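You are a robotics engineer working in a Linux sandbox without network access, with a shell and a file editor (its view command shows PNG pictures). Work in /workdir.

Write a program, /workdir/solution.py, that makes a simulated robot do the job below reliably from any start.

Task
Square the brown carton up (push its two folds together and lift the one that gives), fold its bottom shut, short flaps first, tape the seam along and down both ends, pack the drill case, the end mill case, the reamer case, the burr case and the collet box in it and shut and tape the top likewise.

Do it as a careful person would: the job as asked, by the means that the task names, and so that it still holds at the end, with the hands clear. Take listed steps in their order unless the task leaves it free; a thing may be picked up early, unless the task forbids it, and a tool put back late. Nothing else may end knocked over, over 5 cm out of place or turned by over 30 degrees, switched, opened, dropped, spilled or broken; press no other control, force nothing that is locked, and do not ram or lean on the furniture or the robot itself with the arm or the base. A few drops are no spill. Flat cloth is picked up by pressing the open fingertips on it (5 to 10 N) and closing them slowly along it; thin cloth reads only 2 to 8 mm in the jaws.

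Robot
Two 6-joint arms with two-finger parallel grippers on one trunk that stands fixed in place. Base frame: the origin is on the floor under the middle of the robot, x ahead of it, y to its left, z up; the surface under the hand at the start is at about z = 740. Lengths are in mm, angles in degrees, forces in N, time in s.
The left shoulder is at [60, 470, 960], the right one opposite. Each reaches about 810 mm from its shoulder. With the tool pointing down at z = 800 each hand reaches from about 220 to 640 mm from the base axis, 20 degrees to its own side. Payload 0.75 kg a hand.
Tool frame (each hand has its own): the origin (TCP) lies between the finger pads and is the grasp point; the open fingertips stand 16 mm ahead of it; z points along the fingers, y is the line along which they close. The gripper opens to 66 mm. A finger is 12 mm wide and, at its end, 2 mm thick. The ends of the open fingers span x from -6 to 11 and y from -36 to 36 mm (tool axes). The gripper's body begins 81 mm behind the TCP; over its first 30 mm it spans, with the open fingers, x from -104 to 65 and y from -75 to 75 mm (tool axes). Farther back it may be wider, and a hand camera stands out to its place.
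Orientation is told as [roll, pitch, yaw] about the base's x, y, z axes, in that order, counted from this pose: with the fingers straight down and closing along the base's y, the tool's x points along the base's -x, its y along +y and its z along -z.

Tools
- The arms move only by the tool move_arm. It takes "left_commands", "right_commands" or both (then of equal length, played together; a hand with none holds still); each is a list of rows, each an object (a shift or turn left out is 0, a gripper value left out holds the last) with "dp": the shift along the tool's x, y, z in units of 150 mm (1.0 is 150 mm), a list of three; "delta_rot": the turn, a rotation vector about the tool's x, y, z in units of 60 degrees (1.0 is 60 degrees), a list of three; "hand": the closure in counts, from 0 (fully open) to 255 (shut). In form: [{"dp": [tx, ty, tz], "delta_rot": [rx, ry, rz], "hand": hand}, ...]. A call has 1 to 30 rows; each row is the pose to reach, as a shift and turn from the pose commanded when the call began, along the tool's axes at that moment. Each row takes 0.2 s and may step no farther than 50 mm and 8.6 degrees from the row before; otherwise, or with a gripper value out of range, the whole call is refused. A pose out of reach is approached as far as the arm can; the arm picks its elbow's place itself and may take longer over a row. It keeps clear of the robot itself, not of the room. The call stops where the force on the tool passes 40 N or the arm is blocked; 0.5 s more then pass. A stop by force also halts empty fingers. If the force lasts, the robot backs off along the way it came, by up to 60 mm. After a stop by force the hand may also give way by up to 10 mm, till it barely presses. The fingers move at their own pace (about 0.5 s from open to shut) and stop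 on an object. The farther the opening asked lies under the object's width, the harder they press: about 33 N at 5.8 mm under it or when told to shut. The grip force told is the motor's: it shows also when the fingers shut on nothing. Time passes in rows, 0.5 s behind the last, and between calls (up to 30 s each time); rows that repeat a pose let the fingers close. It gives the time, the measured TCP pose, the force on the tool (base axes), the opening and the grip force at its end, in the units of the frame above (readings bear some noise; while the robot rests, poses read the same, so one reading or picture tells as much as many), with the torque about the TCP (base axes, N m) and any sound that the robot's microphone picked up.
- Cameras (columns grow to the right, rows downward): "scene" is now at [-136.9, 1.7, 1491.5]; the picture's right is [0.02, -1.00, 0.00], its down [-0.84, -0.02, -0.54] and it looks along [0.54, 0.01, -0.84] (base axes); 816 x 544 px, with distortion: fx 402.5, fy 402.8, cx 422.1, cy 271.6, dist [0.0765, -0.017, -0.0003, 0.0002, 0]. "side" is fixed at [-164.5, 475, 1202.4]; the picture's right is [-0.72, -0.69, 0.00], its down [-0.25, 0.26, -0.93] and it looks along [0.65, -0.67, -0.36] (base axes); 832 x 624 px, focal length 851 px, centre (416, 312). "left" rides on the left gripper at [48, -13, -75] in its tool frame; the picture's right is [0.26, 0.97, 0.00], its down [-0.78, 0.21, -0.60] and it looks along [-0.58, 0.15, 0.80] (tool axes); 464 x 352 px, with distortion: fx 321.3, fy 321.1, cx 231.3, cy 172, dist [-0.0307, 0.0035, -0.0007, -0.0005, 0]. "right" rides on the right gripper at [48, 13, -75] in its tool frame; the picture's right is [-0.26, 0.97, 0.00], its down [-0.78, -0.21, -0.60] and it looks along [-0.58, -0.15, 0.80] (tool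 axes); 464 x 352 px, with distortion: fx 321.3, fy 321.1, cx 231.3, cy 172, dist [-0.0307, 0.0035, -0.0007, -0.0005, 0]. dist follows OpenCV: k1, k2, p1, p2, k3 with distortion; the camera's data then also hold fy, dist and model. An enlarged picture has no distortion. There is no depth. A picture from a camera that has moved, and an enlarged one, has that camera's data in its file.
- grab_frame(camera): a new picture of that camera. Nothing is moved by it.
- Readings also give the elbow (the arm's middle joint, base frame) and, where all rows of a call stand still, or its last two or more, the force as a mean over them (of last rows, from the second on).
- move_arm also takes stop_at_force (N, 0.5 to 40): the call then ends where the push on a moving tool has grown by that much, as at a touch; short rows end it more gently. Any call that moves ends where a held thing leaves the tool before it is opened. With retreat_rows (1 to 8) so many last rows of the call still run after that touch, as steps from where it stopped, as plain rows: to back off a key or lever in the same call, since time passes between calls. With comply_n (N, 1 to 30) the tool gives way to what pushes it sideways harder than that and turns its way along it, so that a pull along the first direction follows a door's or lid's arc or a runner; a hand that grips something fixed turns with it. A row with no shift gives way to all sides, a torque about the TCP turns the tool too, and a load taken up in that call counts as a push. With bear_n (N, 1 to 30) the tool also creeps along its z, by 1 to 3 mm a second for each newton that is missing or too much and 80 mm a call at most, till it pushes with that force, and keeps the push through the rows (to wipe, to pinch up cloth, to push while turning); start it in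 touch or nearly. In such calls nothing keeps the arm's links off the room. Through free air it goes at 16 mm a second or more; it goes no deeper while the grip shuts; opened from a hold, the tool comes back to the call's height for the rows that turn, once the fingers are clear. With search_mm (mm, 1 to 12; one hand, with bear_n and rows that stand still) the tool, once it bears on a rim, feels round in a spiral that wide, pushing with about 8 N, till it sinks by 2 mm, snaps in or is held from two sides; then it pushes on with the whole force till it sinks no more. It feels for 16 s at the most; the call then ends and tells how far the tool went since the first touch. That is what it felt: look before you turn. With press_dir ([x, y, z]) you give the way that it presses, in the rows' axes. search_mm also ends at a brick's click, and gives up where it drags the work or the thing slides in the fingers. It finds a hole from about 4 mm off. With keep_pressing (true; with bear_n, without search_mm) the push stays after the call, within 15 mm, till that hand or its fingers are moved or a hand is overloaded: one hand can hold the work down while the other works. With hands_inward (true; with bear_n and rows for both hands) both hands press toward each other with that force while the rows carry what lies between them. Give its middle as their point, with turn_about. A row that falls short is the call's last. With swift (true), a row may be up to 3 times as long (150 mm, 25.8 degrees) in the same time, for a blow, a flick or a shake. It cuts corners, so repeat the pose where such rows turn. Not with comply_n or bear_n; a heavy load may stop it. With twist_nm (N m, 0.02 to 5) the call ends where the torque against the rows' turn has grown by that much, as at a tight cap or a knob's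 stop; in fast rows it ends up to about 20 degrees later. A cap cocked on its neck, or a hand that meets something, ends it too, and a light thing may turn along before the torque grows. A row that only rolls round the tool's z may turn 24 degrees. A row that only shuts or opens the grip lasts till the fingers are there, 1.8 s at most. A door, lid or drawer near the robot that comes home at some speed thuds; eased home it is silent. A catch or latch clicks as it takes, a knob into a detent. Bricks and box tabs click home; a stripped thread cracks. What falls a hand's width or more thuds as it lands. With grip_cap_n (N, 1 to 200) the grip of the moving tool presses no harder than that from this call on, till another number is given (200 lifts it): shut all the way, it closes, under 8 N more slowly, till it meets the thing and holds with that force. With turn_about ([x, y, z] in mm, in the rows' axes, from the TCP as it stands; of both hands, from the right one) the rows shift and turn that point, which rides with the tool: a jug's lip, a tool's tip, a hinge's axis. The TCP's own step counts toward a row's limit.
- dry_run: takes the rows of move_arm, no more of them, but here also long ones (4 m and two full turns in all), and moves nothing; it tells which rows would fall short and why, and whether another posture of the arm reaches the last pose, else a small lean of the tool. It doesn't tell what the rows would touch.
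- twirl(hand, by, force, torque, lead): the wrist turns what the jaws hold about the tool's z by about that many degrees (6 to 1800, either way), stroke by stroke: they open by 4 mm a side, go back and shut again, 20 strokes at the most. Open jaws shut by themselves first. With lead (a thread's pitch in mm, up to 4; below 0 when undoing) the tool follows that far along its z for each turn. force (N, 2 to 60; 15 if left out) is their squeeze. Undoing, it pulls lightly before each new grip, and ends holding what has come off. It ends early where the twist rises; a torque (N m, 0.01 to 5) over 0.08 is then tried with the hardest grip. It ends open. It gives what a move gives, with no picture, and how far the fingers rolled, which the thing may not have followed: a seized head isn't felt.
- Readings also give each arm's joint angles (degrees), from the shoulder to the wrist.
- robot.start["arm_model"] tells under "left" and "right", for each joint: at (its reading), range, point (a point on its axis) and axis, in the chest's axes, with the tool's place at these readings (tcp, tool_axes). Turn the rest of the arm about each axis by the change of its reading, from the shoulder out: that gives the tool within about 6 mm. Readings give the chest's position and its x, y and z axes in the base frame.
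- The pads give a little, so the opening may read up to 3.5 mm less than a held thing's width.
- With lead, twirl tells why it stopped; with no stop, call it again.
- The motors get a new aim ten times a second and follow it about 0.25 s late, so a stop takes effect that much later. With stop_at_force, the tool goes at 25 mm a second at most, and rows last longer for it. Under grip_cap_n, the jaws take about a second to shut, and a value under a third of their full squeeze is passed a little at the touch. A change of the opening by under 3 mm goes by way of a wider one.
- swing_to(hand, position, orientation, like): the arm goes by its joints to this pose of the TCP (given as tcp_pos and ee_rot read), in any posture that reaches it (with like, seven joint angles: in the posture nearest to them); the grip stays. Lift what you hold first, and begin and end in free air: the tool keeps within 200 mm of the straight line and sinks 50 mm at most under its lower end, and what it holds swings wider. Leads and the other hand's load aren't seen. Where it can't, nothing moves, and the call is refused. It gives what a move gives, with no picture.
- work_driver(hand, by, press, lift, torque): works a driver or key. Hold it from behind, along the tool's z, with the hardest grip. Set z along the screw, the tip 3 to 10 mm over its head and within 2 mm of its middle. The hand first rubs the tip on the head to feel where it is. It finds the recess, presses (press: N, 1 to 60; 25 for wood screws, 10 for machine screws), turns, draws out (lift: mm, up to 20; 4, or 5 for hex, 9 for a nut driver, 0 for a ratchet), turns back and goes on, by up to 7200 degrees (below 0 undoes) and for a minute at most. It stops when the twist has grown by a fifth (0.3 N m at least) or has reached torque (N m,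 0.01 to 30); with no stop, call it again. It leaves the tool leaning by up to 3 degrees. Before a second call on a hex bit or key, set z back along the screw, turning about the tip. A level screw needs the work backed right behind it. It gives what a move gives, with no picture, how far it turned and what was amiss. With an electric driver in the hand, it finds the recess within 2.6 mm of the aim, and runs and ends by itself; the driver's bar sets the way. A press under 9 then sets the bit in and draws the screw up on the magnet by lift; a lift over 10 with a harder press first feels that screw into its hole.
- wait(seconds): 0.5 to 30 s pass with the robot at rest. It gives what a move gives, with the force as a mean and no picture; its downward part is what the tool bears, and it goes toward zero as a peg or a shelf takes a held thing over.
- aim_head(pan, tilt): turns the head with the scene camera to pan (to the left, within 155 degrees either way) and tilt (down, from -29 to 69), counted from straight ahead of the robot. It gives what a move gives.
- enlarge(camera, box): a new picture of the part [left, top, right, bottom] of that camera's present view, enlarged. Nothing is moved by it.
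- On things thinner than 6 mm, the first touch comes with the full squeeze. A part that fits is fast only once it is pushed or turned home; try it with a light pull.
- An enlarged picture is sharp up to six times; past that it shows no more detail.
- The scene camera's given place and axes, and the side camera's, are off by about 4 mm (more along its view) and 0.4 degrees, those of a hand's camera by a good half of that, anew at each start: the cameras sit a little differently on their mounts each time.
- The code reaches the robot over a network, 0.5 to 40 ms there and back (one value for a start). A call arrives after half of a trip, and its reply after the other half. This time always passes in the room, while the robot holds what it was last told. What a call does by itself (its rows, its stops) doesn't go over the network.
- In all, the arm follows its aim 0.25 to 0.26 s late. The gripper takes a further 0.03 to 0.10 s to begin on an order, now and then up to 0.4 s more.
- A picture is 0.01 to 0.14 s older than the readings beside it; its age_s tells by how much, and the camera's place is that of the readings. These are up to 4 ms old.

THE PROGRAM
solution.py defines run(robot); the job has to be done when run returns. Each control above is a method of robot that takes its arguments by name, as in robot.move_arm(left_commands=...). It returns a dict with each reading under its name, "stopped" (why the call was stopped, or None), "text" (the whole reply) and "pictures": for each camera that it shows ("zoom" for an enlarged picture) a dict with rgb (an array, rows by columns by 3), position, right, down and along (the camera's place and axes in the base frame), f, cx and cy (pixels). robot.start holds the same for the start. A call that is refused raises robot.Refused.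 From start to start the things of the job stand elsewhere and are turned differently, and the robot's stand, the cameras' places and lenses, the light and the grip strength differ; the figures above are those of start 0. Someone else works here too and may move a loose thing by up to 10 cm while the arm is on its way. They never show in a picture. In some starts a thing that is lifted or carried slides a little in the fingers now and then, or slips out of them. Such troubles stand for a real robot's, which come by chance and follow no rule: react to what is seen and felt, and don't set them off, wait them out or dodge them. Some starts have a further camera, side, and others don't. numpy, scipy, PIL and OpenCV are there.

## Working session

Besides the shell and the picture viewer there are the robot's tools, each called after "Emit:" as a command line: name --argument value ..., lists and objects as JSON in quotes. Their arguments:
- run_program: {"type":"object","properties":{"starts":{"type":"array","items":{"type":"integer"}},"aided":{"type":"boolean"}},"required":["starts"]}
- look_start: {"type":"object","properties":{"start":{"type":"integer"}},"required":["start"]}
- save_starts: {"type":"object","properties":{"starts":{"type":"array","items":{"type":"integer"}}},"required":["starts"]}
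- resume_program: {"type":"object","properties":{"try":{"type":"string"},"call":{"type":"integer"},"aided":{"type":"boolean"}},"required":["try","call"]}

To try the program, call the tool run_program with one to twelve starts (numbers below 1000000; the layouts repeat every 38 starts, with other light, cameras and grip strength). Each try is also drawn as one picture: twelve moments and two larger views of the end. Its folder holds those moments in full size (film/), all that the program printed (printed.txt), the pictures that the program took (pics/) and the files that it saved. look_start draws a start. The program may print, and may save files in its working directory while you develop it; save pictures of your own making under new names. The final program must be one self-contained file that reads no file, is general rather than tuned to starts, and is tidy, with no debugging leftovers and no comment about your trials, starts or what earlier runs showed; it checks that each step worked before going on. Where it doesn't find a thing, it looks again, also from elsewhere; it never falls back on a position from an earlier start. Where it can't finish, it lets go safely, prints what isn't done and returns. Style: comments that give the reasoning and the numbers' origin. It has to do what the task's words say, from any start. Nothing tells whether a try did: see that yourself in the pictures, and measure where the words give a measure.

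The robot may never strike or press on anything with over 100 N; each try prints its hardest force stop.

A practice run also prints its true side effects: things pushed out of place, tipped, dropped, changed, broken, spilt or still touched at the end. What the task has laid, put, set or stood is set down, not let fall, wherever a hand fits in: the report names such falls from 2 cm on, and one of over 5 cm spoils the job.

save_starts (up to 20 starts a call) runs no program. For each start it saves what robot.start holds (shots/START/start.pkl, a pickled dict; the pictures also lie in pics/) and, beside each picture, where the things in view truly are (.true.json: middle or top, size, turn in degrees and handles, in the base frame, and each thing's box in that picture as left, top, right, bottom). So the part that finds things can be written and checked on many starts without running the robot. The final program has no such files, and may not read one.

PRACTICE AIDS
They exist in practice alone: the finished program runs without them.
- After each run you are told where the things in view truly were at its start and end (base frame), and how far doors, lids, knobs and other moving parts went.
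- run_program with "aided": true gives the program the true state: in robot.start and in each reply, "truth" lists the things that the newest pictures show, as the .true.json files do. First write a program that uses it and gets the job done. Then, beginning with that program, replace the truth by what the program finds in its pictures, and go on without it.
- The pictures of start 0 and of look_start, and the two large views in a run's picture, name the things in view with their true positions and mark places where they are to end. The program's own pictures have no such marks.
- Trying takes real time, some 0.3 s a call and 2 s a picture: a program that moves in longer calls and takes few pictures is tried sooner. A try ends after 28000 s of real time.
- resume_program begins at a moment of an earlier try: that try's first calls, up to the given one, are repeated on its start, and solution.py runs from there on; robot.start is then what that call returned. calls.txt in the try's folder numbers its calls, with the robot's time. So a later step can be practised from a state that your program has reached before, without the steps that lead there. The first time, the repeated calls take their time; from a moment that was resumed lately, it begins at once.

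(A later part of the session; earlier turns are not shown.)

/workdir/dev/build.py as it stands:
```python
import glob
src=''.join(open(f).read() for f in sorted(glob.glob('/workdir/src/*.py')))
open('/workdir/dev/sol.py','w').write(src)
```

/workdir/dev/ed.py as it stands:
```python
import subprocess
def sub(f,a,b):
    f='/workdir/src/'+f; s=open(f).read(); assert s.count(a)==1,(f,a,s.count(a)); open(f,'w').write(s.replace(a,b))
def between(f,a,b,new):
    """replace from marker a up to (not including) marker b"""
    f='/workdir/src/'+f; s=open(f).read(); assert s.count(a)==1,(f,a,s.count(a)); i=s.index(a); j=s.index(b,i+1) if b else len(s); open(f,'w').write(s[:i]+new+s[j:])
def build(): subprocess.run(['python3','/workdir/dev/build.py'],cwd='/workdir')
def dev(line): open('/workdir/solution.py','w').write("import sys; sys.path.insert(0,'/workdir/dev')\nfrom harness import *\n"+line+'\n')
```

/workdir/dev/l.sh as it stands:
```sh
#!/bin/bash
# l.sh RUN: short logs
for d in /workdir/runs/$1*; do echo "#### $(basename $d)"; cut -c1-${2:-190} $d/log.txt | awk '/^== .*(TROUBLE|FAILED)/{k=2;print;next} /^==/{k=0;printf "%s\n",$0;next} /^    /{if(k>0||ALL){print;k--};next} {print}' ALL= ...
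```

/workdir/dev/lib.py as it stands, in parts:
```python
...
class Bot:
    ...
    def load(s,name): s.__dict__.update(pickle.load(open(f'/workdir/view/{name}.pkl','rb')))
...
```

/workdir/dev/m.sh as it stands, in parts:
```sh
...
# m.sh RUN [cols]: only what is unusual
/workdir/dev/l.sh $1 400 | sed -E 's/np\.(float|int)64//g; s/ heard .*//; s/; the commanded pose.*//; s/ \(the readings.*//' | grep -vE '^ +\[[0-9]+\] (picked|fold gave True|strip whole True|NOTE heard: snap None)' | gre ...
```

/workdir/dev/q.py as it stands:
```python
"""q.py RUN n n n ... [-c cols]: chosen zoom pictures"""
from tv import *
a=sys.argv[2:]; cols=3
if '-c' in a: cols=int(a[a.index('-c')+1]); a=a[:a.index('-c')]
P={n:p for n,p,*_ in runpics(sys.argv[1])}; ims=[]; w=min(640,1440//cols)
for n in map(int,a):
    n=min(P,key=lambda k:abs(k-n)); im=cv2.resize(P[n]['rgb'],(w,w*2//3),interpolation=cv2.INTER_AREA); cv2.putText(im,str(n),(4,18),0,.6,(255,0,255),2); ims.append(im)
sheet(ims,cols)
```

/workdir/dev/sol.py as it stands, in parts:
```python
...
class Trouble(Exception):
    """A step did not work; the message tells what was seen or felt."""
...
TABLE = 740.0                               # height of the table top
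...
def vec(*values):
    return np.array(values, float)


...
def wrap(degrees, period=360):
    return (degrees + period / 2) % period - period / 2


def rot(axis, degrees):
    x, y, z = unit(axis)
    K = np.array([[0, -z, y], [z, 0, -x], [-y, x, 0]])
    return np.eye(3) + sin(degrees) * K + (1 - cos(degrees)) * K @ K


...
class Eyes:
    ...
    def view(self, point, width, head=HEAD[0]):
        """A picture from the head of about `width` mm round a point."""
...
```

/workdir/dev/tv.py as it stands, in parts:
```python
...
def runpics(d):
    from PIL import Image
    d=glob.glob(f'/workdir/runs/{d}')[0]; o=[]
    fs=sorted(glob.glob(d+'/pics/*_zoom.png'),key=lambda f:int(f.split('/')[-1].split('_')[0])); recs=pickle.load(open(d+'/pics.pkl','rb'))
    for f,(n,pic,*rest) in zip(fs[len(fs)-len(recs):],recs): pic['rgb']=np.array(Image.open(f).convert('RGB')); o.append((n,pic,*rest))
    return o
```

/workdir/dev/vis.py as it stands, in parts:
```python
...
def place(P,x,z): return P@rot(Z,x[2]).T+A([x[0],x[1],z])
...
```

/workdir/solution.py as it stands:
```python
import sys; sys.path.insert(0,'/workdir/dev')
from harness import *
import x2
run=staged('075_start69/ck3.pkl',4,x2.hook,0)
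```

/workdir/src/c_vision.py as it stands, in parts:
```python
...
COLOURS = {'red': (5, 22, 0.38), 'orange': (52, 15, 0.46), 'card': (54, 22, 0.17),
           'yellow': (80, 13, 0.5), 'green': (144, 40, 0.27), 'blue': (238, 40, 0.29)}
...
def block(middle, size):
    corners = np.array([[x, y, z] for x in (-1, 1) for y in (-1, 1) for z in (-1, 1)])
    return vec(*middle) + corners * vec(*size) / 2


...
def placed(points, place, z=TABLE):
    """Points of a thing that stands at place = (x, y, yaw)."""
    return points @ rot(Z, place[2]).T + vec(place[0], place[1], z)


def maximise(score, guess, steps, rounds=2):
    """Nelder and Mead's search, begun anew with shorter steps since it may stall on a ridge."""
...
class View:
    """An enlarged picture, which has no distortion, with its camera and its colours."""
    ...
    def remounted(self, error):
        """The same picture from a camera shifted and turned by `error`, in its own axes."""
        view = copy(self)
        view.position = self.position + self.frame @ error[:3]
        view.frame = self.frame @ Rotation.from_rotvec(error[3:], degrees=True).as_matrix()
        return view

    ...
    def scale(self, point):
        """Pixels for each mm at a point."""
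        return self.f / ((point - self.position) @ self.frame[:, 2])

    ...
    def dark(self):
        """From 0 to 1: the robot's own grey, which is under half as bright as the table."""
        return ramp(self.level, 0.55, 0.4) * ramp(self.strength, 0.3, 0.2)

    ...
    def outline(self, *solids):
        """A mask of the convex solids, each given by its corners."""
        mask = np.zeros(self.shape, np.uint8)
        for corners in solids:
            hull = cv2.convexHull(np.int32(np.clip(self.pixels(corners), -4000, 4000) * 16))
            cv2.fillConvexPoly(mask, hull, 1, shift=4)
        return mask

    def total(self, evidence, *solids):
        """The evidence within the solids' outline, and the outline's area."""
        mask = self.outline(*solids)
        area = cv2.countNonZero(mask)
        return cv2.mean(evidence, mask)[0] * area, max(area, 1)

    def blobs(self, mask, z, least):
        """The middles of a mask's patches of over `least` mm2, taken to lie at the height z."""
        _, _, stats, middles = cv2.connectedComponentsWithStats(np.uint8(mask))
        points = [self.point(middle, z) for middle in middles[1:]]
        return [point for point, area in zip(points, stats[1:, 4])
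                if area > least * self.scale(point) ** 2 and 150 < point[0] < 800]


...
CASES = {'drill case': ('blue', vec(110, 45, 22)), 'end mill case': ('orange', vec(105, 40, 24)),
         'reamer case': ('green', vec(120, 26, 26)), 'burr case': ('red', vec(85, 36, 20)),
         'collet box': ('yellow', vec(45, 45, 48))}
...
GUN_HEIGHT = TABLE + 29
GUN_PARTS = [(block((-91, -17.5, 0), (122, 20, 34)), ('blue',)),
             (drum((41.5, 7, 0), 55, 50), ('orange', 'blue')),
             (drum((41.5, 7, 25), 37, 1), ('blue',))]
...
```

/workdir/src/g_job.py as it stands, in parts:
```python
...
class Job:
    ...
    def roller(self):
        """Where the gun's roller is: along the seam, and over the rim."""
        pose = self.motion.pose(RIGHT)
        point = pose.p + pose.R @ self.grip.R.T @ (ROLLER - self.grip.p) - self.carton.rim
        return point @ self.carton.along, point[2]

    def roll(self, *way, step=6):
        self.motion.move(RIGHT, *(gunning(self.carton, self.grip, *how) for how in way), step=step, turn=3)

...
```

Emit:
resume_program --try "075_start69" --call 213 --aided true

```text
start 69: the program ran to its end; ended at 719 s after 159 calls; force stops 0; side effects: pk carton back bottom is still touched; pk carton front bottom is still touched; pk gun is still touched; picture: runs/076_start69/film.png
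truly, at the start (base frame, mm): brown carton middle [433.0, -295.0, 742.0], turned -98.0 degrees; drill case middle [343.0, -20.0, 751.0], turned -21.0 degrees; brown carton inside top [391.0, -289.0, 818.0], turned -98.0 degrees; end mill case middle [351.0, 104.0, 752.0], turned -65.0 degrees; reamer case middle [366.0, -99.0, 753.0], turned 10.0 degrees; burr case middle [487.0, -29.0, 750.0], turned 33.0 degrees; collet box middle [534.0, 110.0, 764.0], turned -96.0 degrees; brown carton front bottom flap middle [347.0, -283.0, 742.0], turned to 0.0 degrees (shut 90.0, open 0.0); brown carton left bottom flap middle [355.0, -258.0, 748.0], turned to 0.0 degrees (shut 90.0, open 0.0); brown carton back bottom flap middle [326.0, -431.0, 751.0], turned to 0.0 degrees (shut 90.0, open 0.0); brown carton back wall middle [411.0, -443.0, 751.0], turned to 178.0 degrees (shut 90.0, open 0.0); brown carton left wall middle [436.0, -270.0, 748.0], turned to 2.0 degrees (shut 90.0, open 0.0); brown carton right bottom flap middle [326.0, -457.0, 744.0], turned to -0.0 degrees (shut 90.0, open 0.0); brown carton right wall middle [408.0, -468.0, 744.0], turned to 2.0 degrees (shut 90.0, open 0.0); brown carton left top flap middle [518.0, -282.0, 748.0], turned to 0.0 degrees (shut 90.0, open 0.0); brown carton front top flap middle [518.0, -307.0, 742.0], turned to 0.0 degrees (shut 90.0, open 0.0)
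truly, at the end (base frame, mm): brown carton middle [346.0, -161.0, 864.0], turned -36.0 degrees; drill case middle [309.0, 191.0, 751.0], turned 0.0 degrees; brown carton inside top [391.0, -99.0, 906.0], turned -36.0 degrees; end mill case middle [477.0, 161.0, 752.0], turned 90.0 degrees; reamer case middle [573.0, -755.0, 753.0], turned -179.0 degrees; burr case middle [602.0, -607.0, 750.0], turned -179.0 degrees; collet box middle [603.0, 137.0, 764.0], turned -91.0 degrees; brown carton left bottom flap middle [341.0, -65.0, 906.0], turned to 93.7 degrees (shut 90.0, open 0.0); brown carton front bottom flap middle [368.0, -130.0, 912.0], turned to 90.4 degrees (shut 90.0, open 0.0); brown carton back bottom flap middle [419.0, -71.0, 912.0], turned to 90.3 degrees (shut 90.0, open 0.0); brown carton left wall middle [311.0, -41.0, 864.0], turned to 87.4 degrees (shut 90.0, open 0.0); blue tape gun middle [583.0, -240.0, 1056.0], turned 134.0 degrees; brown carton right bottom flap middle [446.0, -137.0, 907.0], turned to 92.5 degrees (shut 90.0, open 0.0); brown carton back wall middle [441.0, -40.0, 864.0], turned to 92.6 degrees (shut 90.0, open 0.0); brown carton left top flap middle [311.0, -41.0, 781.0], turned to 0.0 degrees (shut 90.0, open 0.0); brown carton right wall middle [476.0, -160.0, 864.0], turned to 87.4 degrees (shut 90.0, open 0.0)
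truly, parts that move: brown carton front bottom flap turns from 90 (shut) to 0 (open) degrees: 0 at the start, 0 to 90.4 on the way, 90.4 at the end; brown carton left bottom flap turns from 90 (shut) to 0 (open) degrees: 0 at the start, 0 to 160.7 on the way, 93.7 at the end; brown carton back bottom flap turns from 90 (shut) to 0 (open) degrees: 0 at the start, -1.5 to 90.4 on the way, 90.3 at the end; brown carton back wall turns from 90 (shut) to 0 (open) degrees: 178 at the start, 82.9 to 178 on the way, 92.6 at the end; brown carton left wall turns from 90 (shut) to 0 (open) degrees: 2 at the start, 2 to 97.1 on the way, 87.4 at the end; brown carton right bottom flap turns from 90 (shut) to 0 (open) degrees: -0 at the start, -0 to 172 on the way, 92.5 at the end; brown carton right wall turns from 90 (shut) to 0 (open) degrees: 2 at the start, 2 to 97.1 on the way, 87.4 at the end; brown carton left top flap turns from 90 (shut) to 0 (open) degrees: 0 at the start, 0 to 0 on the way, 0 at the end
```

```bash
cd /workdir/dev; ./l.sh 076 175 1 | sed -E 's/np\.(float|int)64//g; s/ heard .*//; s/ [bf][bt]f=[-0-9.]*//g; s/ [lr]tf=[-0-9.]*//g; s/ +/ /g; s/ w 2[0-9.]*//' | head -70
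```

```text
#### 076_start69
 [237] NOTE stopped in row 1 (left hand): the held thing left the tool; the commanded pose is now the measured o
 [245] fold_short_flaps [336.0, -158.0, 864.0] -43.0 90 rbf=105.7 rw=87.3
 [269] fold_long_flaps [346.0, -163.0, 864.0] -36.0 90 bw=92.6 lbf=93.8 lw=87.4 rbf=92.6 rw=87.4
[283] [-160. 15. 282.] read [-162.4 20.9] true [-170.5 -31.5 13.5] box [ -6.7 -10.2 -0.1]
 [284] grip [-61.4 -17.5 0.7] 56
--- -116 (6, 2)
[286] [-145. -55. 282.] read [-149. -45.] true [-159.9 -14.6 -42.3] box [ -6.7 -10.2 -0.1]
[289] [-116. -30. 282.] read [-97.7 -33.6] true [-122.3 -10.1 -37.3] box [ -6.6 -10.3 -0.1]
[291] [-116. -16. 282.] read [-98.2 -17. ] true [-120.8 -12.5 -19.9] box [ -6.6 -10.3 -0.1]
[293] [-116. -12. 282.] read [-98. -11.4] true [-120.8 -12.8 -13.9] box [ -6.6 -10.3 -0.1]
[295] [-116. -8. 282.] read [-97.3 -3.1] true [-122. -13.5 -7.5] box [ -6.5 -10.5 -0.1]
[297] [-116. -4. 282.] read [-97.4 0.4] true [-122. -13.4 -2.5] box [ -6.4 -10.6 -0.1]
[299] [-116. 0. 282.] read [-96.3 6.1] true [-120.6 -13.7 2.5] box [ -6.4 -10.6 -0.1]
[301] [-116. 4. 282.] read [-93. 10.8] true [-116. -14.2 7.1] box [ -6.4 -10.6 -0.1]
[303] [-116. 8. 282.] read [-91.1 13.6] true [-115.2 -13.6 10.1] box [ -6.4 -10.6 -0.1]
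[305] [-116. 12. 282.] read [-77.7 18.3] true [-90.3 -16.2 18.9] box [ -6.4 -10.6 -0.1]
[307] [-116. 16. 282.] read [-77.4 23.4] true [-87.9 -17.3 24.2] box [ -6.4 -10.6 -0.1]
[309] [-116. 20. 282.] read [-76.8 26.6] true [-89.7 -16.7 25.9] box [ -6.4 -10.6 -0.1]
 [310] NOTE heard: snap, rip None
[311] [-80. 14. 279.] read [-68.7 11.5] true [-74.7 -9.3 13.5] box [ -6.4 -10.6 -0.1]
[313] [-160. 15. 282.] read [-162.8 14.8] true [-170.4 -7.2 16.6] box [ -6.4 -10.6 -0.1]
--- -106 (6, 2)
 [314] NOTE heard: snap None
[315] [-145. -55. 282.] read [-144.1 -64.2] true [-151.8 -7.8 -66.8] box [ -6.4 -10.6 -0.1]
[318] [-106. -30. 282.] read [-96. -27.2] true [-122.1 -12. -38.7] box [ -6.4 -10.6 -0.1]
[320] [-106. -16. 282.] read [-95.8 -11.2] true [-121.8 -14.4 -21.8] box [ -6.4 -10.6 -0.1]
[322] [-106. -12. 282.] read [-95.8 -7.9] true [-121.8 -14.7 -17.8] box [ -6.2 -10.5 -0.1]
[324] [-106. -8. 282.] read [-95. 0.3] true [-121. -14. -9.8] box [ -6.1 -10.4 -0.1]
[326] [-106. -4. 282.] read [-95.2 5.8] true [-121. -14. -3.8] box [ -6. -10.4 -0.1]
[328] [-106. 0. 282.] read [-92.4 14.7] true [-118.7 -18. 4.1] box [ -6.1 -10.4 -0.1]
[330] [-106. 4. 282.] read [-87.6 20.5] true [-113.4 -18.1 10.7] box [ -6. -10.4 -0.1]
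[332] [-106. 8. 282.] read [-65.8 24. ] true [-73.4 -21.3 19.8] box [ -6. -10.4 -0.1]
[334] [-106. 12. 282.] read [-65.5 29.3] true [-73.4 -21.3 23.8] box [ -6.1 -10.4 -0.1]
[336] [-106. 16. 282.] read [-64.9 32.8] true [-71.8 -21.8 27.3] box [ -6.1 -10.4 -0.1]
[338] [-106. 20. 282.] read [-65.6 37.2] true [-72.6 -22.3 32.3] box [ -6.1 -10.4 -0.1]
[340] [-80. 14. 279.] read [-67.7 17.5] true [-74.4 -13.3 13. ] box [ -6.1 -10.4 -0.1]
[342] [-160. 15. 282.] read [-162.6 23.1] true [-168.7 -11.5 14.1] box [ -6.1 -10.4 -0.1]
--- -106 (6, 0)
 [343] NOTE heard: snap None
[344] [-145. -55. 282.] read [-145.5 -56.5] true [-149. -11. -64.4] box [ -6.1 -10.4 -0.1]
[347] [-106. -30. 282.] read [-95.9 -27.4] true [-121.5 -16.1 -43.8] box [ -5.9 -10.3 -0.1]
[349] [-106. -16. 282.] read [-96.3 -11.5] true [-122.4 -16. -28.3] box [ -5.9 -10.3 -0.1]
[351] [-106. -12. 282.] read [-96.2 -7.2] true [-122.5 -16.1 -24.4] box [ -5.9 -10.3 -0.1]
[353] [-106. -8. 282.] read [-95.9 -2. ] true [-121.8 -16.8 -19.3] box [ -5.9 -10.3 -0.1]
[355] [-106. -4. 282.] read [-96.3 3.7] true [-121.8 -17. -13.3] box [ -5.9 -10.4 -0.1]
[357] [-106. 0. 282.] read [-95.5 7.9] true [-121. -16.3 -9.3] box [ -5.8 -10.5 -0.1]
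[359] [-106. 4. 282.] read [-95.9 14.4] true [-121.1 -16.5 -2.4] box [ -5.7 -10.6 -0.1]
[361] [-106. 8. 282.] read [-92.4 21.3] true [-116.7 -18.7 5.1] box [ -5.7 -10.6 -0.1]
[363] [-106. 12. 282.] read [-90.1 25.4] true [-115.3 -18.9 8.1] box [ -5.7 -10.6 -0.1]
[365] [-106. 16. 282.] read [-69.6 30.2] true [-73.3 -23.8 18.1] box [ -5.7 -10.6 -0.1]
[367] [-106. 20. 282.] read [-66. 34.9] true [-72. -21.1 22.8] box [ -5.7 -10.6 -0.1]
[369] [-80. 14. 279.] read [-67.3 23.9] true [-70.4 -18.4 14. ] box [ -5.7 -10.6 -0.1]
[371] [-160. 15. 282.] read [-160.9 25.6] true [-163.8 -16.1 15.1] box [ -5.7 -10.6 -0.1]
== [372] FAILED t=718 cpu=40
 [346.0, -161.0, 864.0] -36.0 90 bw=92.6 lbf=93.7 lw=87.4 rbf=92.5 rw=87.4
 true [ 393.5 -100.6 863.9] yaw -35.8 up [-0. 0. -1.] th 87.4 | seen [ 382.6 -105.7 143.3 -3.6 912. 90. 90. 90. 95. ]
```

```bash
cd /workdir/dev; python3 - <<'EOF'
from ed import *
between('g_job.py','        # The first edge is felt','        halfway()\n','''        # The first edge is felt, since the handle may have slid in the jaws: the roller's middle
        # is about as far over the rim as it has gone ahead of the wall.
        self.roll((-116, -16, 282, (6, 3)), step=3)
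        wall = self.roller()[0]
        for level in range(-12, 40, 4):
            self.roll((-116, level, 282, (6, 2)))
            ahead = self.roller()[0] - wall
            if ahead > 4:
                break
        else:
            raise Trouble('the roller did not come to the first edge')
        for level in level - min(ahead, 14) + vec(15, 20, 25):
            self.roll((-115, level, 282, (5, 2)), (-109, level + 4, 281, (4, 0)), (-101, level + 2, 280, (3, -4)),
                      (-88, level, 279, (3, -7)), (-80, level, 279, (3, -7)), step=3)
            if self.roller()[0] > -80:
                break
        else:
            raise Trouble('the roller did not get over the first edge')
        self.roll((-20, level, 276, (3, -8)))
        level = self.roller()[1]
''')
build()
EOF
for s in 54 66 69; do ./l.sh 075_start$s 210 | sed -E 's/np\.(float|int)64//g; s/ heard .*//' | grep -E "picked|Trying|####|NOTE" | cut -c1-150; done; python3 q.py 075_start66 214 219 220 226 252 256 -c 3
```

```text
#### 075_start54
  [66] picked end mill case left ((0.0), (0.0), (0.0), (0.0)) [386.2 119.6  21.4] true [391.0, 116.0, 752.0] w 39.5
Trying to make room: the burr case is not squarely in the jaws (0.0 mm).
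  [100] picked drill case left ((0.0), (0.0), (0.0), (0.0)) [339.6   3.  151.5] true [339.0, 3.0, 751.0] w 44.3
  [116] picked reamer case left ((180.0), (30.0), (0.0), (0.0)) [470.9 -57.4 121.7] true [473.0, -60.0, 753.0] w 25.5
Trying to make room: there is no room to move the burr case out of the way.
Trying to make room: there is no room to move the burr case out of the way.
#### 075_start66
  [66] picked end mill case left ((180.0), (0.0), (0.0), (0.0)) [362.1 100.1  84.8] true [360.0, 99.0, 752.0] w 39.8
  [83] picked burr case left ((0.0), (0.0), (0.0), (0.0)) [479.9  58.4 105.5] true [477.0, 71.0, 750.0] w 35.5
Trying to make room: the collet box is not squarely in the jaws (0.0 mm).
  [118] picked collet box left ((0), (0), (0), (0)) [276.4  27.1  21.5] true [279.0, 30.0, 764.0] w 44.6
  [135] picked end mill case left ((0.0), (-10.0), (0.0), (0.0)) [560.7 161.3  89.4] true [556.0, 171.0, 752.0] w 39.8
  [152] picked drill case left ((0.0), (-20.0), (0.0), (26.0)) [ 416.3 -101.   151.9] true [409.0, -96.0, 751.0] w 44.8
  [170] picked drill case left ((0.0), (-20.0), (0.0), (0.0)) [562.4  97.1 134.5] true [556.0, 106.0, 751.0] w 44.7
  [186] picked drill case left ((0.0), (-20.0), (0.0), (0.0)) [560.8  98.  134.6] true [553.0, 107.0, 751.0] w 44.5
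  [202] picked drill case left ((0.0), (-20.0), (0.0), (0.0)) [555.6 101.1 134.8] true [550.0, 109.0, 751.0] w 44.5
  [218] NOTE  stopped in row 6 (left hand): the held thing left the tool; the commanded pose is now the measured o
Trying to make room: stopped in row 6 (left hand): the held thing left the tool; the commanded pose is now the measured one.
  [239] picked drill case left ((180.0), (20.0), (0.0), (0.0)) [552.  108.1 134.3] true [552.0, 111.0, 751.0] w 44.7
Trying to make room: the drill case is not squarely in the jaws (35.3 mm).
#### 075_start69
Trying to make room: the collet box is not squarely in the jaws (0.0 mm).
  [82] picked end mill case left ((0.0), (0.0), (0.0), (0.0)) [343.6  95.6 114.5] true [351.0, 104.0, 752.0] w 39.5
  [100] picked collet box left ((270), (30), (0), (0)) [557.4  38.1  83.2] true [572.0, 44.0, 764.0] w 44.6
  [117] picked drill case left ((0.0), (0.0), (0.0), (0.0)) [336.2 -27.3 159.2] true [343.0, -20.0, 751.0] w 44.6
  [136] picked burr case right ((0.0), (0.0), (0.0), (-22.0)) [473.8 -33.3  31.3] true [487.0, -29.0, 750.0] w 34.8
  [154] picked reamer case right ((0.0), (0.0), (0.0), (0.0)) [ 353.2 -102.2    8.8] true [366.0, -99.0, 753.0] w 25.6
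  [237] NOTE  stopped in row 1 (left hand): the held thing left the tool; the commanded pose is now the measured o
Trying to fold and tape its bottom: the roller did not get over the first edge.
  [296] NOTE heard: snap None
  [298] NOTE  stopped in row 1 (right hand): the held thing left the tool; the commanded pose is now the measured 
Trying to fold and tape its bottom: the tape gun was not found.
```

View /workdir/view/s.png

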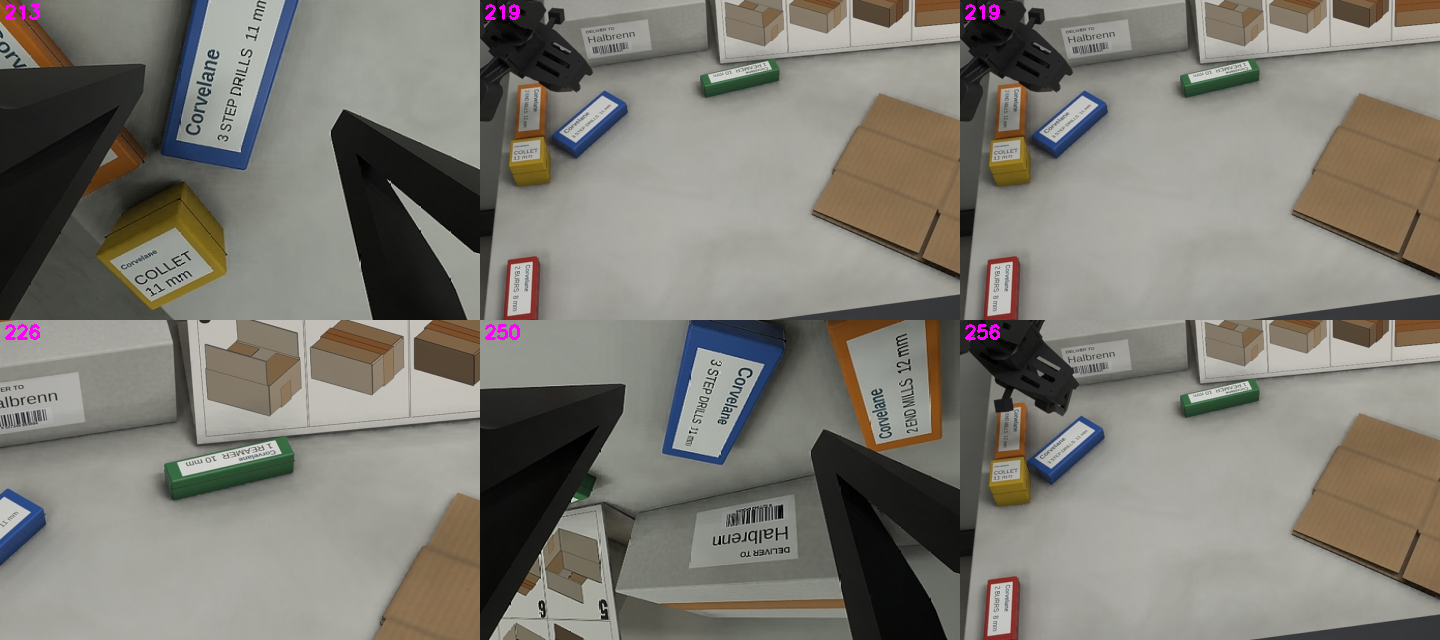

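```bash
cd /workdir/dev; python3 - <<'EOF'
from ed import *
between('c_vision.py','def find_case(','# The tape gun lies on its side','''def case_solids(name, roll):
    """A case that lies rolled about its length by 0, 90 or 180 degrees: its body, a little more
    than that, its upper face and its label."""
    size, turn = CASES[name][1], rot(X, roll)
    extent = np.abs(turn @ size)
    middle = extent * Z / 2
    return (block(middle, extent), block(middle, extent + 12), block(2 * middle, extent * (1, 1, 0)),
            middle + block(size * Z / 2, size * (0.8, 0.75, 0)) @ turn.T)


def find_case(view, name, near, rolls=(0,), apart=()):
    """The place and roll of a case on the table, apart from some solids, or None. The label and
    its rim tell it from the drawings on the leaflet, which have the same colours."""
    colour, size = CASES[name]
    evidence, hidden = view.evidence(colour), view.dark() > 0.5
    evidence[(view.outline(*apart) > 0) & (evidence > 0)] = 0
    tinted = (view.strength > 0.15) & (np.abs(wrap(view.hue - COLOURS[colour][0])) < 30)
    solids = {roll: case_solids(name, roll) for roll in rolls}

    def label_shows(place, roll):
        return rot(Z, place[2]) @ rot(X, roll) @ Z @ (view.position - vec(*place[:2], TABLE)) > 50

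    def score(place, roll):
        body, _, _, label = (placed(solid, place) for solid in solids[roll])
        return view.total(evidence, body)[0] - 1.5 * label_shows(place, roll) * view.total(evidence, label)[0]

    def quality(place, roll):
        body, halo, top, label = (view.outline(placed(solid, place)) > 0 for solid in solids[roll])
        if top.sum() < 0.4 * np.ptp(solids[roll][2], axis=0)[:2].prod() * view.scale(vec(*place[:2], TABLE)) ** 2:
            return -1
        label &= label_shows(place, roll)
        rim = (body if roll else top) & ~label & ~hidden
        return min(np.sum(tinted[rim] if roll == 0 else evidence[rim] > 0) / (rim.sum() + 20) - 0.2,
                   1 - np.sum(view.strength[label] > 0.2) / (label.sum() + 20),
                   np.mean(evidence[halo & ~body] < 0.5) - 0.3)

    def fit(roll):
        def best_turn(middle):
            return max((vec(*middle[:2], yaw) for yaw in range(0, 360 if roll == 90 else 180, 10)), key=rate)

        rate, judge = partial(score, roll=roll), partial(quality, roll=roll)
        return max((maximise(rate, best_turn(maximise(rate, guess, vec(6, 6, 6), 1)), vec(4, 4, 5))
                    for guess in sorted(map(best_turn, middles), key=judge)[-3:]), key=judge), roll

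    patches = cv2.morphologyEx(np.uint8(evidence > 0), cv2.MORPH_CLOSE, np.ones((5, 5)))
    middles = view.blobs(patches, TABLE + 0.7 * size[2], 300) + [near]
    found = [option for option in map(fit, rolls) if quality(*option) > 0.4]
    return np.append(*max(found, key=lambda option: score(*option))) if found else None


''')
build()
EOF
cat > t25.py <<'EOF'
from tv import *
from multiprocessing import Pool
import itertools
def one(a):
    run,lo,hi,names=a; job=pickle.load(open(f'../runs/{run}/ck0.pkl','rb'))[2]; out=[]
    gun=[placed(s,job.gun,GUN_HEIGHT) for s,_ in GUN_PARTS]
    for n,pic,now,q in runpics(run):
        if not lo<=n<=hi: continue
        scene=pic['position'][2]>1400
        try: v=View(pic,job.eyes.white).remounted(job.eyes.mounting) if scene else View(pic)
        except Trouble: continue
        for name in names:
            t=now.get(name); t0=time.time(); near=vec(*t['centre'][:2],TABLE) if t else vec(450,100,TABLE)
            p=find_case(v,name,near,(0,90,180),gun); p0=find_case(v,name,near)
            if t or p is not None: out.append(f"{run[3:]} {n} {'s' if scene else 'h'} {name[:5]} {t and (t['centre'],t['yaw'],t.get('tilt'))} {p} flat:{None if p0 is None else p0[:3]} {time.time()-t0:.1f}s")
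    return out
if __name__=='__main__':
    for o in Pool(2).map(one,eval(sys.argv[1]),1): print('\n'.join(o))
EOF
python3 t25.py "[('072_start39',68,96,['drill case']),('072_start39',294,330,['drill case'])]" | cut -c1-170
```

```text
_start39 68 s drill ([536.0, 232.0, 751.0], -81.0, 0) [539.2 228.3  98.    0. ] flat:[539.2 228.3  98. ] 4.0s
_start39 73 s drill ([536.0, 232.0, 751.0], -81.0, 0) None flat:None 3.8s
_start39 78 h drill ([536.0, 232.0, 751.0], -81.0, 0) [545.7 246.3  97.6   0. ] flat:[545.7 246.3  97.6] 2.6s
_start39 80 s drill ([536.0, 232.0, 751.0], -81.0, 0) None flat:None 4.2s
_start39 81 s drill ([536.0, 232.0, 751.0], -81.0, 0) None flat:None 2.1s
_start39 82 s drill ([536.0, 232.0, 751.0], -81.0, 0) [538.8 227.6  99.    0. ] flat:[538.8 227.6  99. ] 3.3s
_start39 83 s drill ([536.0, 232.0, 751.0], -81.0, 0) [538.7 227.4  99.3   0. ] flat:[538.7 227.4  99.3] 2.9s
_start39 89 h drill ([536.0, 232.0, 751.0], -81.0, 0) None flat:None 0.8s
_start39 294 s drill ([536.0, 232.0, 751.0], -81.0, 0) [539.1 228.6  98.2   0. ] flat:[539.1 228.6  98.2] 3.8s
_start39 295 s drill ([536.0, 232.0, 751.0], -81.0, 0) [538.7 227.5  99.4   0. ] flat:[538.7 227.5  99.4] 3.7s
_start39 296 s drill ([536.0, 232.0, 751.0], -81.0, 0) [539.  228.2  98.6   0. ] flat:[539.  228.2  98.6] 4.5s
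_start39 297 s drill ([536.0, 232.0, 751.0], -81.0, 0) [538.8 227.1  98.7   0. ] flat:[538.8 227.1  98.7] 3.9s
_start39 300 h drill ([536.0, 232.0, 751.0], -81.0, 0) [539.3 239.3  99.7   0. ] flat:[539.3 239.3  99.7] 3.2s
_start39 305 s drill ([518.0, 205.0, 765.0], -82.0, 69) [524.1 203.4  87.2  90. ] flat:None 3.6s
_start39 310 s drill ([526.0, 206.0, 762.0], -80.0, 90) [528.6 200.4  97.7  90. ] flat:None 3.1s
_start39 311 s drill ([526.0, 206.0, 762.0], -80.0, 90) [527.9 202.9  97.5  90. ] flat:None 3.8s
_start39 312 s drill ([526.0, 206.0, 762.0], -80.0, 90) [527.9 200.5  99.7  90. ] flat:None 2.1s
_start39 314 h drill ([526.0, 206.0, 762.0], -80.0, 90) [522.3 210.2  99.   90. ] flat:None 1.1s
_start39 316 s drill ([526.0, 206.0, 762.0], -80.0, 90) [528.6 201.6  99.3  90. ] flat:None 2.2s
_start39 317 s drill ([526.0, 206.0, 762.0], -80.0, 90) [528.7 201.1 100.5  90. ] flat:None 2.5s
_start39 318 s drill ([526.0, 206.0, 762.0], -80.0, 90) [527.9 201.1 101.2  90. ] flat:None 2.5s
_start39 319 s drill ([526.0, 206.0, 762.0], -80.0, 90) None flat:None 4.8s
_start39 320 s drill ([526.0, 206.0, 762.0], -80.0, 90) None flat:None 2.2s
_start39 323 s drill ([526.0, 206.0, 762.0], -80.0, 90) [538.  203.9 101.7 180. ] flat:None 2.0s
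_start39 324 s drill ([526.0, 206.0, 762.0], -80.0, 90) [526.8 202.6  98.   90. ] flat:None 2.4s
_start39 325 s drill ([526.0, 206.0, 762.0], -80.0, 90) None flat:None 1.9s
_start39 328 s drill ([526.0, 206.0, 762.0], -80.0, 90) [530.3 201.3  99.3  90. ] flat:None 1.9s
_start39 329 s drill ([526.0, 206.0, 762.0], -80.0, 90) None flat:None 2.1s
_start39 330 s drill ([526.0, 206.0, 762.0], -80.0, 90) None flat:None 1.8s
```

```bash
cd /workdir/dev; python3 q.py 072_start39 297 300 305 -c 3; sed -n '297,306p' ../runs/072_start39/calls.txt | tr '\n' ';'; grep -n "drill" ../runs/072_start39/printed.txt | head -3
```

```text
297 671.4 s enlarge;298 678.4 s move_arm;299 680.0 s move_arm;300 680.1 s enlarge;301 681.7 s move_arm;302 682.4 s move_arm;303 684.1 s move_arm;304 685.4 s move_arm;305 685.5 s enlarge;306 687.7 s move_arm;
```

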